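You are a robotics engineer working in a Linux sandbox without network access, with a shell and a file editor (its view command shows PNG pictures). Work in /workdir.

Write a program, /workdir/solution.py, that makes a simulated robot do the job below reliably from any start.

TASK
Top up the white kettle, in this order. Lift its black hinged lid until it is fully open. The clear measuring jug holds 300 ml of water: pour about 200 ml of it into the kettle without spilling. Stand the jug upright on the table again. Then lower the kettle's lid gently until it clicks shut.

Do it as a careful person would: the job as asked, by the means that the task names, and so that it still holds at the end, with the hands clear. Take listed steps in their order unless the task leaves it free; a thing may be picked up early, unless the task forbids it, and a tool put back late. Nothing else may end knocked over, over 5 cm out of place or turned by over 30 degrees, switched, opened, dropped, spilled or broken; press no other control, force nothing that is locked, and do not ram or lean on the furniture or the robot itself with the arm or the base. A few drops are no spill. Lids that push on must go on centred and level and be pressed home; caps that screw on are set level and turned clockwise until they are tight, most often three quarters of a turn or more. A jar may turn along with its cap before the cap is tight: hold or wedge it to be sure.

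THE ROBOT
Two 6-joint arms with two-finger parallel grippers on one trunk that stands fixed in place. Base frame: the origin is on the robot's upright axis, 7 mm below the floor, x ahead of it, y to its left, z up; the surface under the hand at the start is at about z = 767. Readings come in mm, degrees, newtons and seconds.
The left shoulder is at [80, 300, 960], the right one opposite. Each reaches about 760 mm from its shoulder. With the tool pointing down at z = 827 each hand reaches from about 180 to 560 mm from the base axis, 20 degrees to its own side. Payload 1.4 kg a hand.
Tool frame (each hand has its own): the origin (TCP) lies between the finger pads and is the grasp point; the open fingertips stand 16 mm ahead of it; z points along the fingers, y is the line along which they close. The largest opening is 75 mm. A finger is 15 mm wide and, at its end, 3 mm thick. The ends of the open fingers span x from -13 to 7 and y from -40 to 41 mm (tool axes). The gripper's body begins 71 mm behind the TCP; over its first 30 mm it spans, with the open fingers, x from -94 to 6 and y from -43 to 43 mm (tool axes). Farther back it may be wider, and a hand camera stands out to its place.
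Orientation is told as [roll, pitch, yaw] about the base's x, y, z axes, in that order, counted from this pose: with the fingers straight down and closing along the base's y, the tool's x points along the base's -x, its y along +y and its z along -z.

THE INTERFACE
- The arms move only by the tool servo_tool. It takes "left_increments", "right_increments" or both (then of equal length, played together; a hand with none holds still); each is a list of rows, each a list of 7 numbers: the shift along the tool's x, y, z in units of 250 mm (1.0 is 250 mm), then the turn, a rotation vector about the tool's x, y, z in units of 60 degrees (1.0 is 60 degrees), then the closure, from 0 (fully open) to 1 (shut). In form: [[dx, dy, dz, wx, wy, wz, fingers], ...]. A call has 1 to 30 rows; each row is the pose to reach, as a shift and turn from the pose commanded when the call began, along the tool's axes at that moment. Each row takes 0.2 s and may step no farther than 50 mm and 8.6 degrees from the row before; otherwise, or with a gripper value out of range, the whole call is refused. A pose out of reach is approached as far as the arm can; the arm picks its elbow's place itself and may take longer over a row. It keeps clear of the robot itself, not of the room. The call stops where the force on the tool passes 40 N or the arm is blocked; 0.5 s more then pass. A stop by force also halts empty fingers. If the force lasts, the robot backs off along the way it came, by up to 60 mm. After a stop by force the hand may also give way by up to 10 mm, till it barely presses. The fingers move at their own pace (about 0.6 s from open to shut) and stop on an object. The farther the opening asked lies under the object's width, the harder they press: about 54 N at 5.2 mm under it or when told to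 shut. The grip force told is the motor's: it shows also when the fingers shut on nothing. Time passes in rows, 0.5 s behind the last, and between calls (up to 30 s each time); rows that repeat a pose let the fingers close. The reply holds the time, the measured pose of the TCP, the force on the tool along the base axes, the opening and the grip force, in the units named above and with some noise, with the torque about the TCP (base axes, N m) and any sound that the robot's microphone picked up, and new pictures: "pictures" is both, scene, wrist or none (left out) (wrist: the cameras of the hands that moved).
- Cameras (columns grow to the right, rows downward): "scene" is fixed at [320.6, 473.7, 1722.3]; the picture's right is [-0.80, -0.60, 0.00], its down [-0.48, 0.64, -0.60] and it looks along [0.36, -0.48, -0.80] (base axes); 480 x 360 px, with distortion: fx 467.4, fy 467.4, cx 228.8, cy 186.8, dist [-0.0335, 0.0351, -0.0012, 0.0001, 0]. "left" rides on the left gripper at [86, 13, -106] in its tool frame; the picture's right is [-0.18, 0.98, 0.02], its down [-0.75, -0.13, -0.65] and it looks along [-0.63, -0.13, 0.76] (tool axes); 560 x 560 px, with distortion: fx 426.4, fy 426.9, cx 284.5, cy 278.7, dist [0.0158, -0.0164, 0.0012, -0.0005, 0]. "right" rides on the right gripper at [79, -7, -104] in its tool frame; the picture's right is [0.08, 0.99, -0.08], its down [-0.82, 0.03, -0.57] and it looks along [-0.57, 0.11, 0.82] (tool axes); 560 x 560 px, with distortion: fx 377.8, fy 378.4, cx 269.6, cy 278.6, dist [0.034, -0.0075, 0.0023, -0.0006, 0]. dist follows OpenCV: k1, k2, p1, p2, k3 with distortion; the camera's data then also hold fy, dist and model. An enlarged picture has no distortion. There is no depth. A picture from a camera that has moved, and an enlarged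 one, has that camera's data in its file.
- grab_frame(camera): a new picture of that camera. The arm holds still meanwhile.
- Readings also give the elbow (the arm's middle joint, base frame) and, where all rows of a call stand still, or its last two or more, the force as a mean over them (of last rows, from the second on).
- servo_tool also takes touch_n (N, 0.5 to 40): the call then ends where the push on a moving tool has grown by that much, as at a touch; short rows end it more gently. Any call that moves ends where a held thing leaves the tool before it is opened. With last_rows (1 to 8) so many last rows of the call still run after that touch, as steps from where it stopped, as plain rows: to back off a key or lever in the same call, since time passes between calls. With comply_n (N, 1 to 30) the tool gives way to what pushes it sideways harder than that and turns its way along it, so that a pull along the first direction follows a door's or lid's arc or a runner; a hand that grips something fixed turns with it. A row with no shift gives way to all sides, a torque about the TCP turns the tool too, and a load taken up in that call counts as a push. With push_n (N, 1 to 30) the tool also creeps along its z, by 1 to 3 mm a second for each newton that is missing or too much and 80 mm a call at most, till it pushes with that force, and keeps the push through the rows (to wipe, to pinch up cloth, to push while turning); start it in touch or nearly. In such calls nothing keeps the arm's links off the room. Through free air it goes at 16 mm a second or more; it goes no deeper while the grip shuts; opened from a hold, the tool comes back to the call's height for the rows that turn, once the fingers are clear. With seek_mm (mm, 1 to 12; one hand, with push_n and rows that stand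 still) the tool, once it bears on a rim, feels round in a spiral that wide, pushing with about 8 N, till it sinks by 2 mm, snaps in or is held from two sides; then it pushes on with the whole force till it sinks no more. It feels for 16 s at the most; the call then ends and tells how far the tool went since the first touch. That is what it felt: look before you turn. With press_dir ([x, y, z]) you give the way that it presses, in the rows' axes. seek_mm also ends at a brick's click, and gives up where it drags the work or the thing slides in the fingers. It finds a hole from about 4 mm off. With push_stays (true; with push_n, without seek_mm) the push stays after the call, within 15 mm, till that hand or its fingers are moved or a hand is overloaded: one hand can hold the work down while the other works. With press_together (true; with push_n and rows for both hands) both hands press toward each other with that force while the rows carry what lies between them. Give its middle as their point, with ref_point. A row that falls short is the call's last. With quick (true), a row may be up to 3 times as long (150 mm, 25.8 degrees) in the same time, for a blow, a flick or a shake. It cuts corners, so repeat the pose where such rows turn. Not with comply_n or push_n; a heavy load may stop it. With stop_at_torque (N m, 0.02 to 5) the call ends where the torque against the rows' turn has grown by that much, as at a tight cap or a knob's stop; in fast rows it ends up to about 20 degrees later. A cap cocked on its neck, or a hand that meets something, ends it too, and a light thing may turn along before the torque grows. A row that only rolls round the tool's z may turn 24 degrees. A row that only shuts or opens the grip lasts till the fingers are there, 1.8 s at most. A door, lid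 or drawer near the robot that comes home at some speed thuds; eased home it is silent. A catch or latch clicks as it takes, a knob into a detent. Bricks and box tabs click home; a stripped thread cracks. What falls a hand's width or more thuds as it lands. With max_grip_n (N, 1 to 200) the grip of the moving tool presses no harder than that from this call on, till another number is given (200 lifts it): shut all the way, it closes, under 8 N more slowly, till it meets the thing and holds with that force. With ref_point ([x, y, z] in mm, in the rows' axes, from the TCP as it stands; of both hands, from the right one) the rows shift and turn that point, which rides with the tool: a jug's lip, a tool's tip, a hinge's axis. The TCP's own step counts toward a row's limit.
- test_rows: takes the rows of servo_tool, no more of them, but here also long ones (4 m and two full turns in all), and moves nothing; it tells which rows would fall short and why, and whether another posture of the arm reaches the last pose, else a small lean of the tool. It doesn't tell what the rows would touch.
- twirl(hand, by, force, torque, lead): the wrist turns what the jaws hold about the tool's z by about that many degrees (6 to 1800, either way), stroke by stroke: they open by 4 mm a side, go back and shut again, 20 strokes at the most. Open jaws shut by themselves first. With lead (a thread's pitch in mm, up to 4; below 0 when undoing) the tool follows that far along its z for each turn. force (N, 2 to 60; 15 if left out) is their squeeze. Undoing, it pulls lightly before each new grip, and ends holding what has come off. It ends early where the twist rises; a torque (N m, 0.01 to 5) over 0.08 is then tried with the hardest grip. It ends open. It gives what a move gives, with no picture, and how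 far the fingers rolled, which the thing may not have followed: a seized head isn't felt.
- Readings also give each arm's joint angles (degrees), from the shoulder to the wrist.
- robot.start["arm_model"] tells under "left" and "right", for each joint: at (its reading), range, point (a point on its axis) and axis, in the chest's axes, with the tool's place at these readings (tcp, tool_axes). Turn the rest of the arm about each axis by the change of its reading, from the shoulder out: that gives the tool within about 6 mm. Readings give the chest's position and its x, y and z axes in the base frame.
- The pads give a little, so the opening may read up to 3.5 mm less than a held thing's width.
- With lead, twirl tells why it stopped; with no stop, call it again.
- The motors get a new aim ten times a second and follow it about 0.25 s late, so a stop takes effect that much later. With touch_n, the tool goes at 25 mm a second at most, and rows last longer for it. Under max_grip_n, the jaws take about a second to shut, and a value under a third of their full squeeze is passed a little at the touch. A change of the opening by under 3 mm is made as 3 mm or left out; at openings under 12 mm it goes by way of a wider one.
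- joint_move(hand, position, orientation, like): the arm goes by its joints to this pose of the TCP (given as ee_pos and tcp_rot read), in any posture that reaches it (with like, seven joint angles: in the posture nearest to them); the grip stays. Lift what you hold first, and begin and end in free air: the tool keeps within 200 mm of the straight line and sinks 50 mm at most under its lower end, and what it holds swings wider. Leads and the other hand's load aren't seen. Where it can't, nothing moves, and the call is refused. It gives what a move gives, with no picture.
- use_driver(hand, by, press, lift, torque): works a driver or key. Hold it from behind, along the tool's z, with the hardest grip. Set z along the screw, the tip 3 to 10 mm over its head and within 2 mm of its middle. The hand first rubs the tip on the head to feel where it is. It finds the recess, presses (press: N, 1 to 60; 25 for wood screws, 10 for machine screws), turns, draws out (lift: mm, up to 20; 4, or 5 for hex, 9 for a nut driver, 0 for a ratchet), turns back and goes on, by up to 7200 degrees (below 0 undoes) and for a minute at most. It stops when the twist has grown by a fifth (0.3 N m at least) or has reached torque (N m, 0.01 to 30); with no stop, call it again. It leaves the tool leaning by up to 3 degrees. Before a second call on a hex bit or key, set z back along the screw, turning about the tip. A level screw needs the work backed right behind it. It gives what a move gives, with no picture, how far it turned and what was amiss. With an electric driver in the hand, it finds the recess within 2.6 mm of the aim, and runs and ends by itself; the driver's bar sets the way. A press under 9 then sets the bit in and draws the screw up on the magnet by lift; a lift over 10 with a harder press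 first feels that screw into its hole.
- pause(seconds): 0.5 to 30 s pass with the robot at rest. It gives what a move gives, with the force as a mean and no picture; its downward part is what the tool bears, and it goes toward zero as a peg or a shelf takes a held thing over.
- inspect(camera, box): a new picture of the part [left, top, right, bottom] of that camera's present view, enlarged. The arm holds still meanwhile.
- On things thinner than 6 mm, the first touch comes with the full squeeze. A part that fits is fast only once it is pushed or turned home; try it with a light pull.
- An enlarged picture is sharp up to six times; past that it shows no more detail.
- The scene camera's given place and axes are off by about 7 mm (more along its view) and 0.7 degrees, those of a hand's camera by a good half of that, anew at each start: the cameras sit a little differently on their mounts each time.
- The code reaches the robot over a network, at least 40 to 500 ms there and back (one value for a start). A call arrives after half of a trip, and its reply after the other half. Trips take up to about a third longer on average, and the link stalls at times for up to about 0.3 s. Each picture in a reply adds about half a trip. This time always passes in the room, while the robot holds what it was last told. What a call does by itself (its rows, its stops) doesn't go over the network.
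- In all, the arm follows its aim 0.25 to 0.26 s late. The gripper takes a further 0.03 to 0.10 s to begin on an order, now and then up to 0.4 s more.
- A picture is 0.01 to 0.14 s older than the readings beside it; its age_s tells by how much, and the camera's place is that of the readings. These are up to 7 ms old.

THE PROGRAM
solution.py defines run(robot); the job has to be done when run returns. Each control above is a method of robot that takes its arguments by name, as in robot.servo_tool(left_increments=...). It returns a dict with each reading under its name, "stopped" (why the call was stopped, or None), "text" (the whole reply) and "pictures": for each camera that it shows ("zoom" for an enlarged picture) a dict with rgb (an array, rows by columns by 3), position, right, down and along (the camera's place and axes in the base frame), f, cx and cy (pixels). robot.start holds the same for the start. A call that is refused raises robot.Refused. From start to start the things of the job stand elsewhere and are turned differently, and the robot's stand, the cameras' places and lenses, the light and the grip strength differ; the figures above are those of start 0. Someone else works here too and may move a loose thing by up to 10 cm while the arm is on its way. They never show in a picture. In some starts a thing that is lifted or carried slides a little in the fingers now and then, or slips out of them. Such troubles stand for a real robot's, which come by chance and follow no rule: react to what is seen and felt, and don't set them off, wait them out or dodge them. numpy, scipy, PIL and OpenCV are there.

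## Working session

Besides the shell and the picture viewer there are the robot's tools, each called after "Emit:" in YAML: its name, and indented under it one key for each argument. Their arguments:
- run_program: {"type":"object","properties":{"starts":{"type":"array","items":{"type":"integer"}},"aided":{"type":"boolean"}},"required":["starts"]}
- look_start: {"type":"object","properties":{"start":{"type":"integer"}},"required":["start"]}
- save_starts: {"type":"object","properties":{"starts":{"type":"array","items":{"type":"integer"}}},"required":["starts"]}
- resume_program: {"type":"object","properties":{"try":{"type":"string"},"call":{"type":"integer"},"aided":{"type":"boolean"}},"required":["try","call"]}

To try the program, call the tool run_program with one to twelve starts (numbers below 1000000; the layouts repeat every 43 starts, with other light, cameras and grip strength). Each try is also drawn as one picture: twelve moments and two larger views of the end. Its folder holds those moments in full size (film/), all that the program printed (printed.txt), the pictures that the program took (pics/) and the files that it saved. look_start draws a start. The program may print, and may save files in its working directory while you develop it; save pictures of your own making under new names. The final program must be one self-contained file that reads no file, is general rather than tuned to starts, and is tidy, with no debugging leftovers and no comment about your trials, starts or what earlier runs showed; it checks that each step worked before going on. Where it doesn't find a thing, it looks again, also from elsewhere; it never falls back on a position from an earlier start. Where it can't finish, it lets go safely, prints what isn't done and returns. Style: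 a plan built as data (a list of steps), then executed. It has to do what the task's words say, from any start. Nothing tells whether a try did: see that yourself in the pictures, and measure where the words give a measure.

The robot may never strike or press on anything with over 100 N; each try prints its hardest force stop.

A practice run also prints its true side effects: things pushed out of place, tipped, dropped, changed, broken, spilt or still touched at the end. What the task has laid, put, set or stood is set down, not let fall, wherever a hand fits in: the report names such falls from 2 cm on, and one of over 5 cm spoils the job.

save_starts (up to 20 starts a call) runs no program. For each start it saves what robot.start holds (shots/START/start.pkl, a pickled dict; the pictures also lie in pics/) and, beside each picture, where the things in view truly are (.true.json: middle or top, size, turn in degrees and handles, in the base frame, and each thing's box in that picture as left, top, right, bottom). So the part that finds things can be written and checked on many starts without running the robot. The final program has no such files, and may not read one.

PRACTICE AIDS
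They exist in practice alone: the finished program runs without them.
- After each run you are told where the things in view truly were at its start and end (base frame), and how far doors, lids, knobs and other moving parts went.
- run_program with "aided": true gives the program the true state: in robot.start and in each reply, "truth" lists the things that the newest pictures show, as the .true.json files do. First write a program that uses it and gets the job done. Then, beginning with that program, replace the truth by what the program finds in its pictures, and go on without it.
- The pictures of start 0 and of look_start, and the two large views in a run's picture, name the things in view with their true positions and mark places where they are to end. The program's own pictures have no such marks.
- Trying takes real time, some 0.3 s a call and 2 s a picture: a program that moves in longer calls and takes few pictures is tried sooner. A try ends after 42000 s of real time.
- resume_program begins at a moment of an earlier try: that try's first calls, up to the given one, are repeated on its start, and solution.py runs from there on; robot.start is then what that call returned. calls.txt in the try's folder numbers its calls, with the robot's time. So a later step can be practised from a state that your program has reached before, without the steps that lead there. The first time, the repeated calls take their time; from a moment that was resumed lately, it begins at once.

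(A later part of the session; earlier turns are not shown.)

```bash
cd /workdir/dev && cat src/35* src/40* src/50*
```

```text
#  outlines
# An outline is an array of short edges, as a thing shows them to an eye in its own frame.
# Each edge has four rows: its start, its end, a point on its inner side, and that side's tint.

ANY, DARK, BLUE, RED = (0, 0, 0), (-1, -1, -1), (-1, 0, 1), (2, -1, -1)


def curve(points, inside=(0, 0, 0), tint=ANY):
    points = np.asarray(points, float)
    inside, tint = np.broadcast_to(inside, points.shape), np.broadcast_to(tint, points.shape)
    return np.stack([points[:-1], points[1:], (inside[:-1] + inside[1:]) / 2, tint[1:]], 1)


def polar(radius, angle, z):
    angle = np.radians(angle)
    return np.stack(np.broadcast_arrays(radius * np.cos(angle), radius * np.sin(angle), z), -1)


def ring(radius, z, tint=ANY, start=0, end=360, count=48, spout=0, width=17):
    angle = np.linspace(start, end, count + 1)
    return curve(polar(radius + spout * np.exp(-((angle - 180) / width) ** 2), angle, z), (0, 0, z), tint)


def flanks(radius, z, eye, tint=ANY):
    """The two side contours of a round body."""
    graze = (radius - np.gradient(radius, z) * (z - eye[2])) / np.hypot(eye[0], eye[1])
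    swing = np.degrees(np.arccos(np.clip(graze, -1, 1)))
    return [curve(polar(radius, bearing(eye) + side * swing, z), polar(0, 0, z), tint) for side in (1, -1)]


def contour(profile, eye, start, end, count):
    """The contour of a dark, round and flattish body, whose profile (radius, z) is given by four Bezier points."""
    part = np.linspace(0, 1, 60)[:, None]
    radius, z = sum(k * part ** i * (1 - part) ** (3 - i) * profile[i] for i, k in enumerate((1, 3, 3, 1))).T
    angle = np.linspace(start, end, count + 1)
    out, up = polar(1, angle, 0) @ eye - radius.max(), eye[2] - z[radius.argmax()]
    bulge = np.sign(up) * (radius * up - z * out[:, None]) / np.hypot(out, up)[:, None]
    weight = np.exp((bulge - bulge.max(1, keepdims=True)) / 0.05)
    weight /= weight.sum(1, keepdims=True)
    return curve(polar(weight @ radius, angle, weight @ z), (0, 0, z.mean()), DARK)


def handle(corners, rounding, thick, wide, eye, tint=ANY):
    """The two contours of an oval bar that runs through corners (x, z)."""
    corners = np.insert(np.array(corners, float), 1, 0, axis=1)
    part = np.linspace(0, 1, 5)[:, None]
    line = [corners[:1]]
    for before, at, after in zip(corners, corners[1:], corners[2:]):
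        bend = at + rounding * ((1 - part) ** 2 * unit(before - at) + part ** 2 * unit(after - at))
        line += [np.linspace(line[-1][-1], bend[0], 4 if len(line) == 1 else 9)[1:-1], bend]
    line = np.vstack(line + [np.linspace(line[-1][-1], corners[-1], 4 if len(line) > 3 else 11)[1:]])
    along = unit(np.gradient(line, axis=0))
    across, flat = unit(np.cross(along, eye - line)), np.cross(along, [0, 1, 0])
    a, b = thick * (across * flat).sum(1, keepdims=True), wide * across[:, 1:2]
    out = (thick * a * flat + wide * b * [0, 1, 0]) / np.hypot(a, b)
    return [curve(line + side * out, line, tint) for side in (1, -1)]


def moved(frame, outline):
    return np.concatenate([apply(frame, outline[:, :3]), outline[:, 3:]], 1)


def kettle_wall(z):
    return np.polyval(np.polyfit([15, 100, 190], [79.6, 70.3, 60.0], 2), z)


def kettle_side(eye):
    z, near = np.linspace(15, 170, 17), bearing(eye) + np.linspace(-70, 70, 21)
    return np.vstack(flanks(kettle_wall(z), z, eye) + [
        curve(polar(79.5, near, 12.9), polar(79, near, 5), DARK),
        curve(polar(79.6, near, 0.5), polar(79, near, 5), DARK)])


def kettle_body(eye, lid):
    """The part of the kettle's outline that is the same however it is turned."""
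    return np.vstack([ring(58, 195, count=32), kettle_side(eye)])


def lid_outline(eye):
    corner = np.degrees(np.arccos(-42.6 / 59))
    dome = contour([(58.7, 195.1), (61.8, 200.6), (50.9, 203.0), (0, 207.7)], eye, -corner, corner, 64)
    across = np.linspace(-1, 1, 19)
    low = polar(0, 0, 195.7) + np.outer(across, (0, 40, 0)) - (42.3, 0, 0)
    high = low + np.outer(2.3 + 2.1 * (1 - across ** 2), UP)
    front = [curve(high, (0, 0, 190)), curve(low if eye[0] < -42 else high, (0, 0, 205))]
    stem = shift(-12.5)
    eye = apply(inv(stem), eye)
    knob = [contour([(4.2, 212.6), (16.4, 215.1), (11.4, 224.4), (8.4, 224.0)], eye, 0, 360, 24),
            *flanks(np.full(4, 5.1), np.linspace(210, 215, 4), eye, DARK)]
    return np.vstack([dome, *front, moved(stem, np.vstack(knob))])


def kettle_outline(eye, lid):
    slant = lid_pose(lid)
    z = np.linspace(40.1, 143.3, 11)
    window = [curve(polar(kettle_wall(z) + 0.7, angle, z), polar(kettle_wall(z), -95, z), DARK)
              for angle in (-101.8, -92.4)]
    across = np.linspace(-13.6, 13.2, 4)
    paddle = np.vstack([np.linspace((102, across[0]), (125.9, across[0]), 4), np.c_[[125.9] * 2, across[1:3]],
                        np.linspace((126.7, across[3]), (102, across[3]), 4)])
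    switch = moved(about("z", -60.0) @ shift(z=17.9), curve(np.c_[paddle, [0] * 10], (112, 0, 0), DARK))
    grip = handle([(68, 176.3), (120.6, 180.8), (128.6, 44.0), (80, 33.7)], 31.4, 10.8, 11.3, eye, DARK)
    mouth = ring(56.4, 192.4, DARK, count=90, spout=19.9, width=17.1)
    top = moved(slant, lid_outline(apply(inv(slant), eye)))
    return np.vstack([top, mouth, kettle_side(eye), switch, *window, *grip])


def jug_wall(eye):
    foot = ring(48.7, 0, ANY, bearing(eye) - 80, bearing(eye) + 80, 18)
    return np.vstack([foot, *flanks(np.linspace(50.6, 58.6, 15), np.linspace(10, 135, 15), eye)])


def jug_water(eye, level):
    near = bearing(eye)
    return np.vstack([ring(jug_inside(level), level, BLUE, near + 80, near + 280, 28),
                      ring(jug_inside(level), level, ANY, near - 80, near + 80, 20)])


def jug_body(eye, level):
    """The part of the jug's outline that is the same however it is turned."""
    return np.vstack([ring(59.3, 143.4, count=40), jug_wall(eye), jug_water(eye, level)])


def glass_outline(eye, level):
    """The jug without its water, which doesn't tip with it."""
    marks = [ring(jug_inside(z) + 3.3, z - 0.5, RED, -111.3, -101.3 if step % 2 else -94.4, 3 - step % 2)
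             for step, z in enumerate(level_of(np.arange(250, 1001, 125)))]
    grip = handle([(61, 131.4), (97.4, 132.3), (93.9, 34)], 20.7, 4.7, 11.3, eye)
    return np.vstack([ring(59.3, 143.4, count=64, spout=12.2, width=17.1), jug_wall(eye), *grip, *marks])


def jug_outline(eye, level):
    return np.vstack([glass_outline(eye, level), jug_water(eye, level)])


def finger_outline(eye, gap):
    back = [(7, 1.7, 12.6), (7, 4.1, -0.4), (7, 6.1, -12.4), (7, 10.9, -24.4), (7, 16, -36.4), (7, 21, -48.4)]
    back = np.vstack([np.linspace(a, b, 3, endpoint=False) for a, b in zip(back, back[1:])])
    finger = np.vstack([curve(back, back * [1, 0, 1], DARK),
                        curve(np.linspace((-12, 0, 9.6), (-40, 0, -32.4), 9), (0, 9, -17), DARK),
                        curve(np.linspace((5, -0.5, 13.6), (-4, -0.5, 13.6), 4), (0, 3, 14), DARK),
                        curve(np.linspace((6.5, 0.2, 13.6), (6.5, 1.2, 13.6), 7), (0, 1, 0), DARK)])
    return np.vstack([moved(np.diag([1, side, 1, 1]) @ shift(y=gap / 2), finger) for side in (1, -1)])


def behind_balls(points, eye, middles, radii):
    """Which points the balls hide; a ball round the eye hides nothing."""
    radii = radii * (norm(middles - eye, axis=1) > radii + 15)
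    way = eye - points
    part = np.clip(np.einsum("pbi,pi->pb", middles - points[:, None], way) / (way ** 2).sum(1, keepdims=True), 0, 1)
    return (norm(points[:, None] + part[..., None] * way[:, None] - middles, axis=-1) < radii).any(1)


def behind_kettle(points, eye, lid):
    """Which points the kettle hides; all is given in the kettle's frame."""
    way = unit(eye - points)
    first = np.maximum((((0, 0, 150) - points) * way).sum(1) - 170, 4)
    steps = np.minimum(first[:, None] + np.arange(0, 300, 6), norm(eye - points, axis=1)[:, None])
    covered = (lid < 10) & (from_drum(points, 58, 0, 195) < 0) & (points[:, 0] > -42)
    return covered | (from_kettle(points[:, None] + steps[..., None] * way[:, None], lid) < -3).any(1)
# ---------------------------------------------------------------- fitting outlines to pictures

# change: of the pose (six numbers) and the value (one); match: the share of the outline that lies on edges.
Fit = namedtuple("Fit", "change certainty match score")
FIT_NOISE = np.diag([0.8, 0.8, 0.8, 0.35, 0.35, 0.5, 0.5]) ** 2


class View:
    """A picture, freed of distortion and made ready for finding edges."""

    def __init__(self, picture):
        axes = np.stack([picture["right"], picture["down"], picture["along"]], 1)
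        self.frame = pose(Rotation.from_matrix(axes).as_matrix(), picture["position"])
        self.focal = np.array([picture["f"], picture.get("fy", picture["f"])])
        self.middle = np.array([picture["cx"], picture["cy"]])
        self.rgb = picture["rgb"]
        self.size = np.array(self.rgb.shape[1::-1])
        if "dist" in picture:
            lens = np.vstack([np.c_[np.diag(self.focal), self.middle], [0, 0, 1]])
            maps = cv2.initUndistortRectifyMap(lens, np.array(picture["dist"]), None, lens,
                                               self.rgb.shape[1::-1], cv2.CV_32FC1)
            self.rgb = cv2.remap(self.rgb, *maps, cv2.INTER_CUBIC, borderMode=cv2.BORDER_REPLICATE)
        self.tones = cv2.GaussianBlur(np.log(self.rgb.astype(np.float32) + 40), (0, 0), 0.7)
        self.maps = {}

    def pixels(self, points):
        """Where points in the camera's frame show."""
        return points[..., :2] / np.maximum(points[..., 2:], 1) * self.focal + self.middle

    def holds(self, pixels):
        return ((pixels > 4) & (pixels < self.size - 5)).all(-1)

    def edge_maps(self, faint, blur):
        """For each of twelve directions, how clearly an edge faces that way at each pixel."""
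        if (faint, blur) not in self.maps:
            slope = (cv2.Sobel(self.tones, -1, 1, 0) + 1j * cv2.Sobel(self.tones, -1, 0, 1)) / 8
            doubled = (slope ** 2).mean(2)
            maps = np.stack([np.exp(5 * np.cos(np.angle(doubled) - k * np.pi / 6) - 5) for k in range(12)])
            maps = (maps - maps.mean(0)) * abs(doubled) / (abs(doubled) + faint ** 2)
            self.maps[faint, blur] = np.stack([cv2.GaussianBlur(one.astype(np.float32), (0, 0), blur) for one in maps])
        return self.maps[faint, blur]

    def votes(self, maps, start, end):
        """The support in the edge maps for edges between pixels."""
        facing = np.round((bearing(end - start) + 90) / 15).astype(int) % 12
        middle = np.round((start + end) / 2).astype(int)
        column, row = np.moveaxis(np.clip(middle, 0, self.size - 1), -1, 0)
        return maps[facing, row, column] * self.holds(middle)

    def edges_near(self, outline, reach, faint):
        """Across each edge of an outline in the camera's frame: its normal, and where and how clear real edges are."""
        start, end, inside = np.moveaxis(self.pixels(outline[:, :3]), 1, 0)
        normal = unit(end - start)[:, ::-1] * [-1, 1]
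        normal *= np.where((normal * (inside - start)).sum(1, keepdims=True) < 0, -1, 1)
        steps = np.arange(-reach - 1, reach + 1.1, 0.5)
        spots = (start[:, None, None] + np.linspace(0.1, 0.9, 7)[:, None, None] * (end - start)[:, None, None]
                 + steps[:, None] * normal[:, None, None])
        tones = cv2.remap(self.tones, spots.reshape(-1, len(steps), 2).astype(np.float32), None, cv2.INTER_LINEAR,
                          borderMode=cv2.BORDER_REPLICATE).reshape(len(start), 7, -1, 3).mean(1)
        jump = tones[:, 2:] - tones[:, :-2]
        red = (outline[:, 3] == RED).all(1)  # these are thin lines, not edges
        jump[red] = ((tones[red] - np.median(tones[red], 1, keepdims=True)) @ RED)[:, 1:-1, None].clip(0) * RED / 12
        strength = np.sqrt((jump ** 2).mean(2))
        before, at, after = strength[:, :-2], strength[:, 1:-1], strength[:, 2:]
        peak = (at > before) & (at >= after)
        offset = steps[2:-2] + peak * 0.25 * (after - before) / np.maximum(2 * at - before - after, 1e-9)
        tint = outline[:, None, 3]
        at = peak * np.where(tint.any(2), np.clip((jump[:, 1:-1] * tint).sum(2), 0, at), at)
        return normal, offset, at ** 2 / (at ** 2 + faint ** 2)


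def placed(shape, frame, value, change):
    """A shape's outline in the camera's frame, after a change of its pose (six numbers) and its value (one)."""
    frame = frame @ nudge(change[:6])
    return moved(frame, shape(inv(frame)[:3, 3], value + change[6]))


def refine(view, shape, frame, value, spread, shown, faint, change):
    """Draw an outline onto the picture's edges. Spread is the covariance of the change that is expected."""
    belief = inv(spread)
    for blur in (6, 3.5, 2, 1.3, 1):
        outline = placed(shape, frame, value, change)[shown]
        normal, offset, clear = view.edges_near(outline, max(int(3 * blur), 9), faint)
        points = outline[:, :2].mean(1)
        steps = frame @ nudge(change[:6] + 0.01 * np.eye(6)) @ inv(frame @ nudge(change[:6]))
        varied = points + (placed(shape, frame, value + 0.5, change)[shown][None, :, :2].mean(2) - points) / 50
        pixels = view.pixels(points)
        slopes = ((view.pixels(np.vstack([apply(steps, points), varied])) - pixels) * normal).sum(2).T / 0.01
        clear *= view.holds(pixels)[:, None]
        step = np.zeros(7)
        for _ in range(6):
            pull = clear * np.exp(-0.5 * ((offset - (slopes @ step)[:, None]) / blur) ** 2)
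            weight = 1 / (pull.sum(1) + 0.15) / (2 * blur) ** 2
            certainty = slopes.T @ (slopes * (weight * pull.sum(1))[:, None])
            step = np.linalg.solve(certainty + belief, slopes.T @ (weight * (pull * offset).sum(1)) - belief @ change)
        change = change + step
    on, *beside = [(clear * np.exp(-0.5 * (offset - aside) ** 2)).max(1).sum() for aside in (0, -8, -5, 5, 8)]
    hits = on - np.mean(beside)
    return Fit(change, certainty, hits / max(view.holds(pixels).sum(), 1), hits - 0.3 * change @ belief @ change)


def fit_outline(view, shape, frame, value, spread, shown, faint):
    """The best fit of an outline that is expected at a pose in the camera's frame."""
    outline = placed(shape, frame, value, np.zeros(7))[shown]
    outline = outline[view.holds(view.pixels(outline[:, 0]))]
    if len(outline) < 15:
        return Fit(np.zeros(7), np.zeros((7, 7)), 0, 0)
    middle = outline[:, 0].mean(0)
    slopes = (view.pixels(apply(frame @ nudge(0.01 * np.eye(7, 6)) @ inv(frame), middle)) - view.pixels(middle)).T / 0.01
    scatter = slopes @ spread @ slopes.T
    reach = 2 * int(np.clip(1.6 * np.sqrt(scatter.diagonal().max()), 3, 50))
    shifts = np.stack(np.meshgrid(*[np.arange(-reach, reach + 1, 2)] * 2), -1)
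    start, end = (view.pixels(outline[:, i]) + shifts[:, :, None] for i in (0, 1))
    score = view.votes(view.edge_maps(faint, 2), start, end).sum(-1)
    fits = [refine(view, shape, frame, value, spread, shown, faint, spread @ slopes.T @ inv(scatter) @ shifts[peak])
            for peak in peaks(score, 5, 4)]
    return max(fits, key=lambda fit: fit.score)


def peaks(score, width, count):
    score = score.astype(np.float32)
    found = map(tuple, np.argwhere(score == cv2.dilate(score, np.ones((width, width)))))
    return sorted(found, key=lambda peak: -score[peak])[:count]
# ---------------------------------------------------------------- what the pictures add up to

PLAY = np.array([0.3, 0.3, 0.3, 0.5, 0.7, 0.7])


def read_tool(reading, hand):
    rotation = Rotation.from_euler("xyz", reading[hand + "_tcp_rot"], degrees=True).as_matrix()
    return pose(rotation, reading[hand + "_ee_pos"]) @ about("y", 180)


class Belief:
    """Where the things are and how far the robot's own readings are off, kept by a Kalman filter.

    A joint's true angle is its reading, a lasting offset, and some play that changes as the arm moves.
    """

    def __init__(self, start):
        parts = {"table": [8], "kettle": [20, 20, 15], "lid": [1], "jug": [20, 20, 15], "level": [1.5],
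                 "hold": [1] * 6, "scene camera": [4, 4, 7, 0.45, 0.45, 0.45]}
        self.mounts = {"scene": View(start["pictures"]["scene"]).frame}
        self.joints, self.gaps = {}, {}
        for hand in SIDE:
            parts |= {hand + " offset": [1.1, 1.1, 1.1, 1.3, 2.7, 2.7], hand + " play": PLAY,
                      hand + " camera": [2.4, 2.4, 4.5, 0.3, 0.3, 0.3]}
            self.mounts[hand] = inv(read_tool(start, hand)) @ View(start["pictures"][hand]).frame
            self.joints[hand] = inverse(hand, read_tool(start, hand))[0]
            self.gaps[hand] = start[hand + "_finger_gap"]
        ends = np.cumsum([len(spread) for spread in parts.values()])
        self.index = {part: np.arange(end - len(parts[part]), end) for part, end in zip(parts, ends)}
        self.state, self.doubt = np.zeros(ends[-1]), np.diag(np.concatenate(list(parts.values())) ** 2)
        self.state[self.index["table"]] = TABLE_ABOUT
        self.state[self.index["level"]] = level_of(FILLED_ML)
        self.holder, self.hold = None, np.eye(4)

    def __getitem__(self, part):
        return self.state[self.index[part]].squeeze()

    def spread(self, part):
        return np.sqrt(self.doubt.diagonal()[self.index[part]]).squeeze()

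    def suppose(self, part, value, spread):
        """Forget what was known of a part, and start from a guess."""
        index = self.index[part]
        self.doubt[index], self.doubt[:, index] = 0, 0
        self.state[index], self.doubt[index, index] = value, np.square(spread)

    def loosened(self, spreads):
        doubt = self.doubt.copy()
        for part, spread in spreads.items():
            doubt[self.index[part], self.index[part]] += np.square(spread)
        return doubt

    def moved(self, hand, tool):
        """Take in a new reading of a tool's pose."""
        joints, play = inverse(hand, tool)[0], self.index[hand + " play"]
        kept = np.exp(-norm(joints - self.joints[hand]))
        self.state[play] *= kept
        self.doubt[play] *= kept
        self.doubt[:, play] *= kept
        self.doubt[play, play] += (1 - kept ** 2) * PLAY ** 2
        self.joints[hand] = joints

    def took_jug(self, hand):
        self.hold, self.holder = inv(self.frame(hand)) @ self.frame("jug"), hand
        self.suppose("hold", 0, [4, 4, 2, 2.5, 2.5, 5])

    def left_jug(self):
        jug, self.holder = self.frame("jug"), None
        self.suppose("jug", [*jug[:2, 3], bearing(jug[:3, 0])], [5, 5, 4])

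    def offsets(self, hand, state=None):
        state = self.state if state is None else state
        return np.radians(state[..., self.index[hand + " offset"]] + state[..., self.index[hand + " play"]])

    def true_joints(self, hand, state=None):
        return self.joints[hand] + self.offsets(hand, state)

    def frame(self, name, state=None):
        """The true pose of a hand or a thing."""
        state = self.state if state is None else state
        if name in SIDE:
            return forward(name, self.true_joints(name, state))
        if name == "jug" and self.holder:
            return self.frame(self.holder, state) @ self.hold @ nudge(state[..., self.index["hold"]])
        return self.stand(name, state)

    def stand(self, name, state=None):
        """The pose in which a thing stands, or last stood, on the table."""
        state = self.state if state is None else state
        x, y, yaw = np.moveaxis(state[..., self.index[name]], -1, 0)
        return shift(x, y, state[..., self.index["table"][0]]) @ about("z", yaw)

    def camera(self, camera, state=None):
        state = self.state if state is None else state
        mount = self.mounts[camera] @ nudge(state[..., self.index[camera + " camera"]])
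        return self.frame(camera, state) @ mount if camera in SIDE else mount

    def expect(self, name, camera):
        """A thing's pose in a camera's frame, the value that shapes its outline, and how both follow the state."""
        states = self.state + 0.01 * np.eye(len(self.state) + 1, len(self.state), -1)
        frames = inv(self.camera(camera, states)) @ self.frame(name, states)
        if name in SIDE:
            values = np.full(len(states), self.gaps[name])
        else:
            values = states[:, self.index["lid" if name == "kettle" else "level"][0]]
        return frames[0], values[0], np.c_[six_of(inv(frames[0]) @ frames[1:]), values[1:] - values[0]].T / 0.01

    def learn(self, name, camera, fit):
        """Take in the fit of an outline that was begun from what is expected now."""
        before = self.state
        first_frame, first_value, _ = self.expect(name, camera)
        for _ in range(3):
            frame, value, slopes = self.expect(name, camera)
            spread = slopes @ self.doubt @ slopes.T + FIT_NOISE
            gain = self.doubt @ slopes.T @ inv(spread)
            explained = np.r_[six_of(inv(first_frame) @ frame), value - first_value]
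            self.state = before + gain @ (fit.change - explained + slopes @ (self.state - before))
        self.doubt = self.doubt + gain @ (inv(inv(spread) + fit.certainty) - spread) @ gain.T
        self.doubt = (self.doubt + self.doubt.T) / 2
```

```bash
cd /workdir/dev && cat src/55* src/60*
```

```text
# ---------------------------------------------------------------- looking

# faint: the weakest edge that counts; enough: the least match of a true fit; middle and size: a ball round the thing.
Looks = namedtuple("Looks", "outline body faint enough middle size")
LOOKS = {"kettle": Looks(kettle_outline, kettle_body, 0.03, 0.24, (20, 0, 135), 165),
         "jug": Looks(jug_outline, jug_body, 0.012, 0.2, (10, 0, 75), 115),
         "held jug": Looks(glass_outline, None, 0.012, 0.17, (10, 0, 75), 125),
         "fingers": Looks(finger_outline, None, 0.03, 0.45, None, None)}


class Eyes:
    """Takes pictures and feeds what they show into the belief."""

    def __init__(self, robot, belief):
        self.robot, self.belief = robot, belief
        self.whole = {camera: View(robot.start["pictures"][camera]) for camera in belief.mounts}
        for hand in SIDE:
            self.track(hand, hand, self.whole[hand])

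    def looks_of(self, name):
        return LOOKS["fingers" if name in SIDE else "held jug" if name == "jug" and self.belief.holder else name]

    def picture(self, camera, box=None):
        reply = self.robot.inspect(camera=camera, box=box) if box else self.robot.grab_frame(camera=camera)
        view = View(reply["pictures"]["zoom" if box else camera])
        if camera in SIDE:
            self.belief.moved(camera, view.frame @ inv(self.belief.mounts[camera]))
        return view

    def close_up(self, camera, name, frame):
        """An enlarged picture of a thing at a pose in the camera's frame."""
        whole, looks = self.whole[camera], self.looks_of(name)
        middle = apply(frame, looks.middle)
        half = whole.size * np.clip(looks.size * whole.focal[1] / middle[2] / whole.size[1], 0.1, 0.5)
        centre = np.clip(whole.pixels(middle), half, whole.size - half)
        return self.picture(camera, np.r_[centre - half, centre + half].astype(int).tolist())

    def unhidden(self, camera, points):
        """Which points are hidden from a camera by neither an arm nor the kettle."""
        belief, eye, into_kettle = self.belief, self.belief.camera(camera)[:3, 3], inv(self.belief.frame("kettle"))
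        hidden = behind_kettle(apply(into_kettle, points), apply(into_kettle, eye), belief["lid"])
        for hand in SIDE:
            hidden |= behind_balls(points, eye, *arm_balls(hand, belief.true_joints(hand), belief.gaps[hand]))
        return ~hidden

    def bare_table(self, camera, places):
        """Which places lie amid the same bare surface as the jug does."""
        view, jug = self.picture(camera), self.belief.stand("jug")[:3, 3]
        points = (np.vstack([jug, places])[:, None] + polar(80, np.arange(0, 360, 10), 0)).reshape(-1, 3)
        pixels = view.pixels(apply(inv(self.belief.camera(camera)), points))
        seen = (view.holds(pixels) & self.unhidden(camera, points)).reshape(-1, 36)
        tones = cv2.remap(view.tones, pixels.reshape(-1, 36, 2).astype(np.float32), None, cv2.INTER_LINEAR)
        if not seen[0].any():
            return np.zeros(len(places), bool)
        unlike = abs(tones - np.median(tones[0, seen[0]], 0)).max(-1) > 0.45
        return ((seen.mean(1) > 0.6) & ((seen & unlike).sum(1) < 3))[1:]

    def fit(self, name, camera, view, doubt):
        looks = self.looks_of(name)
        frame, value, slopes = self.belief.expect(name, camera)
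        points = apply(self.belief.camera(camera), placed(looks.outline, frame, value, np.zeros(7))[:, :2].mean(1))
        shown = np.s_[:] if name in SIDE else self.unhidden(camera, points)
        return fit_outline(view, looks.outline, frame, value, slopes @ doubt @ slopes.T + FIT_NOISE, shown, looks.faint)

    def track(self, name, camera, view):
        """Fit a thing where it is expected, or as if it had shifted a little. Tells whether it showed."""
        belief, doubts = self.belief, [self.belief.doubt]
        if name == "jug" and belief.holder:
            doubts.append(belief.loosened({"hold": [8, 8, 8, 6, 6, 6]}))
        elif name not in SIDE:
            doubts.append(belief.loosened({name: [12, 12, 8]}))
        fits = [self.fit(name, camera, view, doubt) for doubt in doubts]
        best = int(fits[-1].score > 1.1 * fits[0].score + 6)
        if fits[best].match < self.looks_of(name).enough or fits[best].score < 15:
            return False
        belief.doubt = doubts[best]
        belief.learn(name, camera, fits[best])
        return True

    def from_above(self, name):
        """Look at a thing with the scene camera. Tells whether it showed."""
        return self.track(name, "scene", self.close_up("scene", name, self.belief.expect(name, "scene")[0]))

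    def from_hand(self, hand, *names):
        """Look at things with a hand's camera. Tells whether they all showed."""
        view = self.picture(hand)
        if self.belief.gaps[hand] > FULL_GAP - 3:
            self.track(hand, hand, view)
        return all([self.track(name, hand, view) for name in names])

    def likely_places(self, name, camera, view):
        """The places on the table where the picture is most like the thing's round body."""
        looks, eye = self.looks_of(name), self.belief.camera(camera)
        places = shift(*np.meshgrid(np.arange(150, 950, 6), np.arange(-800, 600, 6)), self.belief["table"])
        maps, score = view.edge_maps(looks.faint, 1.5), np.zeros(places.shape[:2])
        to_eye, value = eye[:3, 3] - places[..., :3, 3], self.belief.expect(name, camera)[1]
        distance = norm(to_eye[..., :2], axis=-1) // 100 * 100 + 50
        in_view = view.holds(view.pixels(apply(inv(eye) @ places, [(0, 0, 0), (0, 0, 150)]))).any(-1)
        for far in np.unique(distance[in_view]):
            here, body = in_view & (distance == far), looks.body(np.array([far, 0, to_eye[0, 0, 2]]), value)
            frames = inv(eye) @ places[here] @ about("z", bearing(to_eye[here]))
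            score[here] = view.votes(maps, *(view.pixels(apply(frames, body[:, i])) for i in (0, 1))).sum(-1)
        return [places[peak] for peak in peaks(score, 11, 4)]

    def likely_turns(self, name, camera, view, place):
        """The best guesses (x, y, yaw) for a thing that stands near a place."""
        looks, eye = self.looks_of(name), self.belief.camera(camera)
        maps, value = view.edge_maps(looks.faint, 2), self.belief.expect(name, camera)[1]
        places, yaws, score = place @ shift(*grid(*[np.arange(-15, 16, 2.5)] * 2)), np.arange(0, 360, 6), []
        for yaw in yaws:
            outline = looks.outline((inv(place @ about("z", yaw)) @ eye)[:3, 3], value)
            frames = inv(eye) @ places @ about("z", yaw)
            score.append(view.votes(maps, *(view.pixels(apply(frames, outline[:, i])) for i in (0, 1))).sum(-1))
        return [(*places[score[i].argmax(), :2, 3], yaws[i]) for i, _ in peaks(np.max(score, 1)[:, None], 7, 3)]

    def search(self, name, camera):
        """Look for a thing anywhere in a camera's view. Tells whether it was found."""
        belief, before = self.belief, (self.belief.state.copy(), self.belief.doubt.copy())

        def score(guess):
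            belief.suppose(name, guess, [12, 12, 6])
            return self.fit(name, camera, view, belief.doubt).score

        for place in self.likely_places(name, camera, self.picture(camera)):
            view = self.close_up(camera, name, inv(belief.camera(camera)) @ place)
            if score(max(self.likely_turns(name, camera, view, place), key=score)) > 30 and self.track(name, camera, view):
                return True
        belief.state, belief.doubt = before
        return False
# ---------------------------------------------------------------- keeping clear


class Room(namedtuple("Room", "kettle lid jug hold arms")):
    """What the arms must keep clear of. Hold is the jug's pose in the tool frame while it is carried, else None."""

    @classmethod
    def of(cls, belief):
        hold = inv(belief.frame(belief.holder)) @ belief.frame("jug") if belief.holder else None
        arms = {hand: chain(hand, belief.true_joints(hand)) for hand in SIDE}
        return cls(belief.frame("kettle"), belief["lid"], belief.stand("jug"), hold, arms)

    def from_unknown(self, points):
        """How far points are from where other things may stand: behind and beside the kettle and the jug."""
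        flat, kettle, jug = points[..., :2], self.kettle[:2, 3], self.jug[:2, 3]
        left, right = (SHOULDER[hand][:2] for hand in SIDE)
        lanes = [(left, right, 420), (left, kettle, 290), (right, kettle, 290),
                 (left, jug, 165), (right, jug, 165), (kettle, jug, 165)]
        return np.maximum.reduce([points[..., 2] - self.kettle[2, 3] - 280] + [-from_rod(flat, *lane) for lane in lanes])

    def from_other_arm(self, hand, points):
        tool, (_, *links), _ = self.arms[OTHER[hand]]
        links += [apply(tool, (-20, 0, -40)), apply(tool, (70, 0, -118))]
        return np.minimum.reduce([from_rod(points, start, end, 65) for start, end in zip(links, links[1:])])

    def clearance(self, hand, joints, gap, touched=None):
        """The least distance of an arm and its load from anything, but for its fingers from the thing touched."""
        middles, radii = arm_balls(hand, joints, gap)
        from_table = middles[..., 2] - self.kettle[2, 3] - radii
        if self.hold is not None:
            load = apply(forward(hand, joints) @ self.hold, JUG_BALLS[:, :3])
            middles, radii = np.concatenate([middles, load], -2), np.r_[radii, JUG_BALLS[:, 3]]
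            if touched != "table":
                from_table = middles[..., 2] - self.kettle[2, 3] - radii
        apart = {"kettle": from_kettle(apply(inv(self.kettle), middles), self.lid), "trunk": from_trunk(middles),
                 "arm": self.from_other_arm(hand, middles), "unknown": self.from_unknown(middles)}
        if self.hold is None:
            apart["jug"] = from_jug(apply(inv(self.jug), middles))
        if touched in apart:
            apart[touched][..., :TOUCHING_BALLS] = np.inf
            apart[touched][..., :2 * len(FINGER_BALLS) + len(GRIPPER_BALLS)] += 12  # the hand is guided by sight here
        return np.minimum((np.minimum.reduce(list(apart.values())) - radii).min(-1), from_table.min(-1))

    def strain(self, hand, tools, gap, touched=None):
        """How tight each of some paths (rows of tool poses) is: 0 if roomy, infinite if it can't be done."""
        joints, spare = inverse(hand, tools)
        spare, clear = spare.min(-1), np.zeros(len(tools))
        fit = spare > 1
        if fit.any():
            room = self._replace(hold=self.hold[fit]) if np.ndim(self.hold) > 2 else self
            clear[fit] = room.clearance(hand, joints[fit], gap, touched).min(-1)
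        return np.where(clear > 3, (np.maximum(16 - spare, 0) / 6) ** 2 + (np.maximum(22 - clear, 0) / 9) ** 2, np.inf)

    def route(self, hand, start, end, gap):
        """Joint angles to pass through on a free way, with a carried jug tipped too little to spill."""
        random = np.random.default_rng(0)
        least = np.minimum(self.clearance(hand, np.array([start, end]), gap) - 3, 30)
        ends = forward(hand, np.array([start, end]))
        for stops, count, roomy in ((0, 1, 30), (1, 300, 30), (2, 600, 25), (2, 1500, 12)):
            part = np.sort(random.random((count, stops, 1)), 1)
            aside = random.normal([-40, 0, 50, 0, 0, 0], [70, 70, 60, 12, 12, 12], (count, stops, 6))
            aside *= random.uniform(0.3, 1.5, (count, 1, 1))
            stop = pose(place=aside[..., :3]) @ forward(hand, start + part * (end - start)) @ pose(turn(aside[..., 3:]))
            joints, spare = inverse(hand, stop)
            ways = np.concatenate([np.tile(start, (count, 1, 1)), joints, np.tile(end, (count, 1, 1))], 1)
            ways = ways[(spare > 6).all(1)]
            for way in sorted(ways, key=lambda way: norm(np.diff(way, axis=0), axis=1).sum()):
                steps = np.linspace(way[:-1], way[1:], 24).reshape(-1, 6)
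                tools = forward(hand, steps)
                wanted = np.minimum((least + 0.15 * norm(tools[:, None, :3, 3] - ends[:, :3, 3], axis=-1)).min(1), roomy)
                upright = self.hold is None or tilt_of(tools @ self.hold).max() < max(tilt_of(ends @ self.hold).max() + 4, 30)
                if upright and (self.clearance(hand, steps, gap) >= wanted).all():
                    return way[1:]
        raise Setback(f"the {hand} arm finds no free way")
```

```bash
cd /workdir/dev && cat src/62* src/70*
```

```text
# ---------------------------------------------------------------- ways to work the lid and the jug

Way = namedtuple("Way", "cost hand choice")
SHIFTING_COST = 2.5
TWISTING_COST = 2.5


def best_way(ways, what):
    way = min(ways, key=lambda way: way.cost, default=Way(np.inf, None, None))
    if np.isinf(way.cost):
        raise Setback(f"no arm reaches {what}")
    return way


def cheapest(hand, costs, *choices):
    return Way(costs.min(), hand, [choice[costs.argmin()] for choice in choices])


def fork(heading, side, tip, slope, gap):
    """Tool pose in the kettle's frame with one finger above the other, and the lower one's tip at a point."""
    return (pose(place=tip) @ about("y", slope) @ about("z", heading) @ FORWARD @ about("z", 90 * side)
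            @ shift(-1, side * gap / 2, -16))


def fork_on_lid(heading, side, last_slope, angles, gap):
    """Tool poses with the lower finger under the lid's front edge."""
    slope = np.interp(angles, [0, LID_OPEN], [0, 1]) * (last_slope - 15) + 15
    return fork(heading, side, apply(lid_pose(angles), (-25, 0, 191)), slope, gap)


def fork_over_lid(heading, side, slope):
    """Tool poses and gaps with which the upper finger hooks the open lid and draws it onto the lower one."""
    angles = np.linspace(LID_OPEN, 58, 7)
    gaps = np.linspace(26 / np.cos(np.radians(LID_OPEN - slope)), 32, 7)
    return fork(heading, side, apply(lid_pose(angles), (-36, 0, 208)), slope, -gaps), gaps


def fork_ways(room):
    swing, side, last_slope = grid(np.arange(-60, 16, 5), [1, -1], [15, 25, 35, 45])
    heading, column = swing * side, np.s_[:, None]
    paths = np.concatenate([
        fork(heading[column], side[column], [(-70, 0, 222), (-34, 0, 184)], 45, FULL_GAP),
        shift(z=[0, 0, 0, 20]) @ fork_on_lid(heading[column], side[column], last_slope[column], [0, 45, 90, 85], 60)], 1)
    for hand in SIDE:
        strain = room._replace(lid=0).strain(hand, room.kettle @ paths, FULL_GAP, "kettle")
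        yield cheapest(hand, strain + ((swing + 18) / 26) ** 2 + ((45 - last_slope) / 20) ** 2, heading, side, last_slope)


def on_knob(heading, slope):
    """Tool pose in the lid's frame that takes the knob from two sides."""
    return shift(*KNOB) @ about("z", heading) @ about("y", slope) @ FORWARD @ shift(4, 0, -4)


def knob_ways(room, twist):
    heading, slope = grid(np.arange(0, 360, 10), [25, 30, 37, 45, 55, 70])
    grips = about("z", [0, twist / 2, twist]) @ on_knob(heading, slope)[:, None]
    paths = room.kettle @ np.concatenate([grips, shift(z=35) @ grips], 1)
    for hand in SIDE:
        yield cheapest(hand, room.strain(hand, paths, 55, "kettle") + (70 - slope) / 40, heading, slope)


def pinch(around, lean, flip):
    """Tool pose in the jug's frame with one finger inside its wall and one outside.

    A finger is a flat wedge; it dips in until it is 50 mm wide at the rim.
    """
    back, front = np.tan(np.radians([lean, lean - 44.4]))
    depth = np.minimum(50 / (back - front), 48)
    return (about("z", around) @ shift(57, 0, 145) @ about("y", 3) @ shift(0, flip * depth * (back + front) / 2, -depth)
            @ about("x", lean * flip) @ about("z", 90 * flip) @ about("y", 180) @ shift(-7, 0, -28))


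AROUND, LEAN, FLIP = grid(np.r_[-145:-39:15, 40:146:15], [-15, 0, 15, 30, 45, 58, 65], [1, -1])
PINCHES = pinch(AROUND, LEAN, FLIP)
PINCH_COSTS = ((LEAN - 22) / 38) ** 4 + (abs(AROUND) > 135)
FIT_TO_POUR = (abs(AROUND) < 135) & (LEAN < 60)


def tipped(heading, tilt):
    """Pose in the kettle's frame of the jug as it pours toward a heading."""
    tilt = np.asarray(tilt, float)
    aim = -18 - 14 * np.sin(np.radians(heading)) ** 2  # from the side, the jug must pass before the open lid
    back, high = np.interp(tilt, [35, 50], [60, 10]), np.interp(tilt, [35, 50, 75], [240, 242, 224])
    return shift(aim) @ about("z", heading + 180) @ shift(back, 0, high) @ about("y", -tilt) @ shift(*-LIP)


def pouring_costs(room, hand, grips):
    """For each grip on the jug: the strain of its best pour, and that pour's heading."""
    headings = np.arange(-100, 101, 10)
    which, heading = grid(np.arange(len(grips)), headings)
    paths = room.kettle @ tipped(heading[:, None], [35, 50, 64, 78]) @ grips[which, None]
    costs = room._replace(lid=LID_OPEN, hold=inv(grips[which, None])).strain(hand, paths, 4) + (heading / 120) ** 4
    costs = costs.reshape(len(grips), -1)
    return costs.min(1), headings[costs.argmin(1)]


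def picking_costs(room, hand, jugs, wanted):
    """For each pose of the jug (rows), the cost of taking it with each of the wanted pinches (columns)."""
    costs = np.full((len(jugs), len(PINCHES)), np.inf)
    for row, jug in zip(costs, jugs):
        paths = shift(z=[0, 42]) @ jug @ PINCHES[wanted, None]
        row[wanted] = room._replace(jug=jug).strain(hand, paths, PINCH_GAP, "jug") + PINCH_COSTS[wanted]
    return costs


def serving_costs(room):
    """For each hand, the cost of pouring with each pinch."""
    return {hand: np.where(FIT_TO_POUR, pouring_costs(room, hand, PINCHES)[0], np.inf) for hand in SIDE}


def serving_ways(room, pours):
    for hand, pour in pours.items():
        yield cheapest(hand, picking_costs(room, hand, [room.jug], np.isfinite(pour))[0] + pour, PINCHES)


def shifting_ways(room, pours, places):
    """Ways to stand the jug anew: where it can be taken for pouring, or else nearer to such a pose."""
    place, yaw = grid(np.arange(len(places)), np.arange(-180, 180, 20))
    jugs = pose(room.jug[:3, :3], places[place]) @ about("z", yaw)
    free = from_kettle(apply(inv(room.kettle) @ jugs, JUG_BALLS[:, :3]), room.lid).min(1) > 35
    jugs, yaw = jugs[free], yaw[free]
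    serve = np.min([(picking_costs(room, hand, jugs, pour < 6) + pour).min(1) for hand, pour in pours.items()], 0)
    apart = norm(jugs[:, None, :3, 3] - jugs[:, :3, 3], axis=-1) / 60 + abs(wrap(yaw[:, None] - yaw)) / 90
    ahead = (serve + apart + SHIFTING_COST * (apart > 0)).min(1) + norm(jugs[:, :3, 3] - room.jug[:3, 3], axis=1) / 200
    for hand in SIDE:
        take = picking_costs(room, hand, [room.jug], np.isfinite(PINCH_COSTS))[0]
        costs = take + picking_costs(room, hand, jugs, np.isfinite(take)) + (ahead + abs(yaw) / 200)[:, None]
        jug, grip = np.unravel_index(costs.argmin(), costs.shape)
        yield Way(costs.min() + SHIFTING_COST, hand, (PINCHES[grip], jugs[jug]))


def twisting_ways(room):
    """Ways to turn the kettle by its knob, or to leave it, so that its lid and its mouth are within reach."""
    for twist in (0, 20, -20, 40, -40, 60, -60, 80, -80, 100, -100):
        turned = room._replace(kettle=room.kettle @ about("z", twist))
        cost = min(way.cost for way in fork_ways(turned)) + min(pour.min() for pour in serving_costs(turned).values())
        if not twist:
            yield Way(cost, None, None)
            if cost < TWISTING_COST + 1:
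                return
        for way in knob_ways(room, twist):
            yield Way(cost + TWISTING_COST + abs(twist) / 50 + way.cost / 2, way.hand, (*way.choice, twist))


def viewing_ways(room, hand, mount, middle, distance, joints):
    """Tool poses, near to some joint angles, from which the hand's camera sees a point above its fingers."""
    heading, slope, roll = grid(np.arange(0, 360, 15), [20, 35, 50], np.arange(0, 360, 20))
    tools = (pose(place=middle) @ about("z", heading) @ about("y", slope) @ FORWARD @ about("z", roll)
             @ shift(z=-distance) @ about("x", -13) @ inv(mount))
    costs = 3 * room.strain(hand, tools[:, None] @ shift(z=[0, 25]), FULL_GAP)
    yield cheapest(hand, costs + norm(inverse(hand, tools)[0] - joints, axis=1), tools)
# ---------------------------------------------------------------- moving an arm

STIFFNESS = np.array([80, 80, 80, 10, 10, 10]) * 1000.  # N mm for each radian that a joint gives way
FRICTION = np.radians([0.22, 0.62, 0.58, 0.42, 0.42, 0.38])  # so far a moving joint trails its command
BRISK, STEADY, GENTLE = (34, 6), (16, 3.5), (6, 2)  # mm and degrees a row
NO_FORCE = np.zeros(3)


class Arm:
    """Brings the true tool where it is wanted, allowing for the joints' offsets, friction and softness."""

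    def __init__(self, robot, belief, hand):
        self.robot, self.belief, self.hand = robot, belief, hand
        self.commanded = read_tool(robot.start, hand)
        self.aim = inverse(hand, self.commanded)[0]
        self.lead, self.trim = np.zeros(6), np.zeros(6)
        self.gap, self.sounds = FULL_GAP, ""

    @property
    def joints(self):
        return self.belief.true_joints(self.hand)

    @property
    def tool(self):
        return self.belief.frame(self.hand)

    def give(self, joints, force, point):
        """How far the joints give way when a point of the tool bears with a force."""
        places = apply(forward(self.hand, joints[:, None] + 1e-4 * np.eye(7, 6, -1)), point)
        return ((places[:, 1:] - places[:, :1]) / 1e-4 * np.reshape(force, (-1, 1, 3))).sum(-1) / STIFFNESS

    def pass_through(self, joints, pace, gap=None, force=NO_FORCE, point=(0, 0, 0), wait=0.2):
        """Move through true joint angles with an eased start and end, then wait for some seconds."""
        joints, gap = np.reshape(joints, (-1, 6)), self.gap if gap is None else gap
        aims = joints - self.belief.offsets(self.hand) + self.trim + self.give(joints, force, point)
        aims = np.linspace(np.vstack([self.aim, aims[:-1]]), aims, 8, axis=1).reshape(-1, 6)
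        tools = forward(self.hand, aims)
        strides = norm(six_of(inv(tools[:-1]) @ tools[1:]).reshape(-1, 2, 3), axis=-1) / pace
        along = np.r_[0, np.cumsum(strides.max(1))]
        count = int(along[-1]) + 3
        speed = np.minimum(np.minimum(np.arange(count) + 1, count - np.arange(count)), 3)
        rows, gaps = [self.commanded], []
        for part in np.r_[np.cumsum(speed) / speed.sum(), np.ones(round(wait / 0.2))]:
            aim = np.array([np.interp(part * along[-1], along, one) for one in aims.T])
            self.lead, self.aim = np.clip(self.lead + 4 * (aim - self.aim), -FRICTION, FRICTION), aim
            steps = between(rows[-1], forward(self.hand, aim + self.lead), 49, 8.4)
            rows.extend(steps)
            gaps.extend([self.gap + min(part, 1) * (gap - self.gap)] * len(steps))
        for call in np.array_split(np.arange(len(gaps)), -(-len(gaps) // 30)):
            self.send(np.array(rows)[call + 1], np.array(gaps)[call])

    def send(self, rows, gaps):
        steps = six_of(inv(self.commanded) @ rows) / [250, 250, 250, 60, 60, 60]
        closures = np.clip(1 - gaps / FULL_GAP, 0, 1)
        reply = self.robot.servo_tool(**{self.hand + "_increments": np.c_[steps, closures].tolist()})
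        self.commanded, self.gap = rows[-1], gaps[-1]
        self.take_in(reply)
        if reply["stopped"] or any("out of reach" in key for key in reply):
            self.start_anew(reply)
            raise Setback(f"the {self.hand} arm stopped: {reply['stopped'] or 'out of reach'}")

    def take_in(self, reply):
        self.belief.moved(self.hand, read_tool(reply, self.hand))
        self.belief.gaps[self.hand] = reply[self.hand + "_finger_gap"]
        self.sounds += str(reply.get("heard", ""))

    def start_anew(self, reply):
        """After a move that was cut short, agree with the robot on what is commanded."""
        self.commanded = read_tool(reply, self.hand)
        self.aim, self.lead, self.trim = inverse(self.hand, self.commanded)[0], np.zeros(6), np.zeros(6)
        if not reply["stopped"]:
            self.take_in(self.robot.joint_move(hand=self.hand, position=reply[self.hand + "_ee_pos"],
                                               orientation=reply[self.hand + "_tcp_rot"]))

    def follow(self, tools, pace=GENTLE, **how):
        joints, spare = inverse(self.hand, np.asarray(tools))
        if spare.min() < -1.5:
            raise Setback(f"the {self.hand} arm is at the end of its reach")
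        self.pass_through(joints, pace, **how)

    def reach(self, tool, pace=GENTLE, spot=(0, 0, 0), lever=0.7, **how):
        """Move to a pose in free air, and trim away what a spot of the tool falls short by.

        A degree counts as so many mm as lever tells. The big joints stick and slip, so the wrist does the fine work.
        """
        self.follow(tool, pace, **how)
        for _ in range(3):
            tools = forward(self.hand, self.joints + np.radians(np.eye(7, 6, -1))) @ shift(*spot)
            misses = six_of(inv(tool @ shift(*spot)) @ tools) * np.repeat([1, lever], 3)
            slopes = (misses[1:] - misses[0]).T
            if norm(misses[0, :3]) < 8:
                slopes[:, :3] = 0
            step = -np.linalg.solve(slopes.T @ slopes + np.diag([4, 4, 4, 1, 1, 1]), slopes.T @ misses[0])
            if norm(slopes @ step) < 2:
                break
            self.trim += np.radians(np.clip(0.8 * step, -3, 3))
            self.follow(tool, pace, **how)

    def grip(self, gap):
        self.send(np.array([self.commanded] * 3), np.full(3, gap))

    def relax(self):
        """Stop pushing against whatever holds the tool."""
        self.trim = np.zeros(6)
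        self.pass_through(self.joints, STEADY)
```

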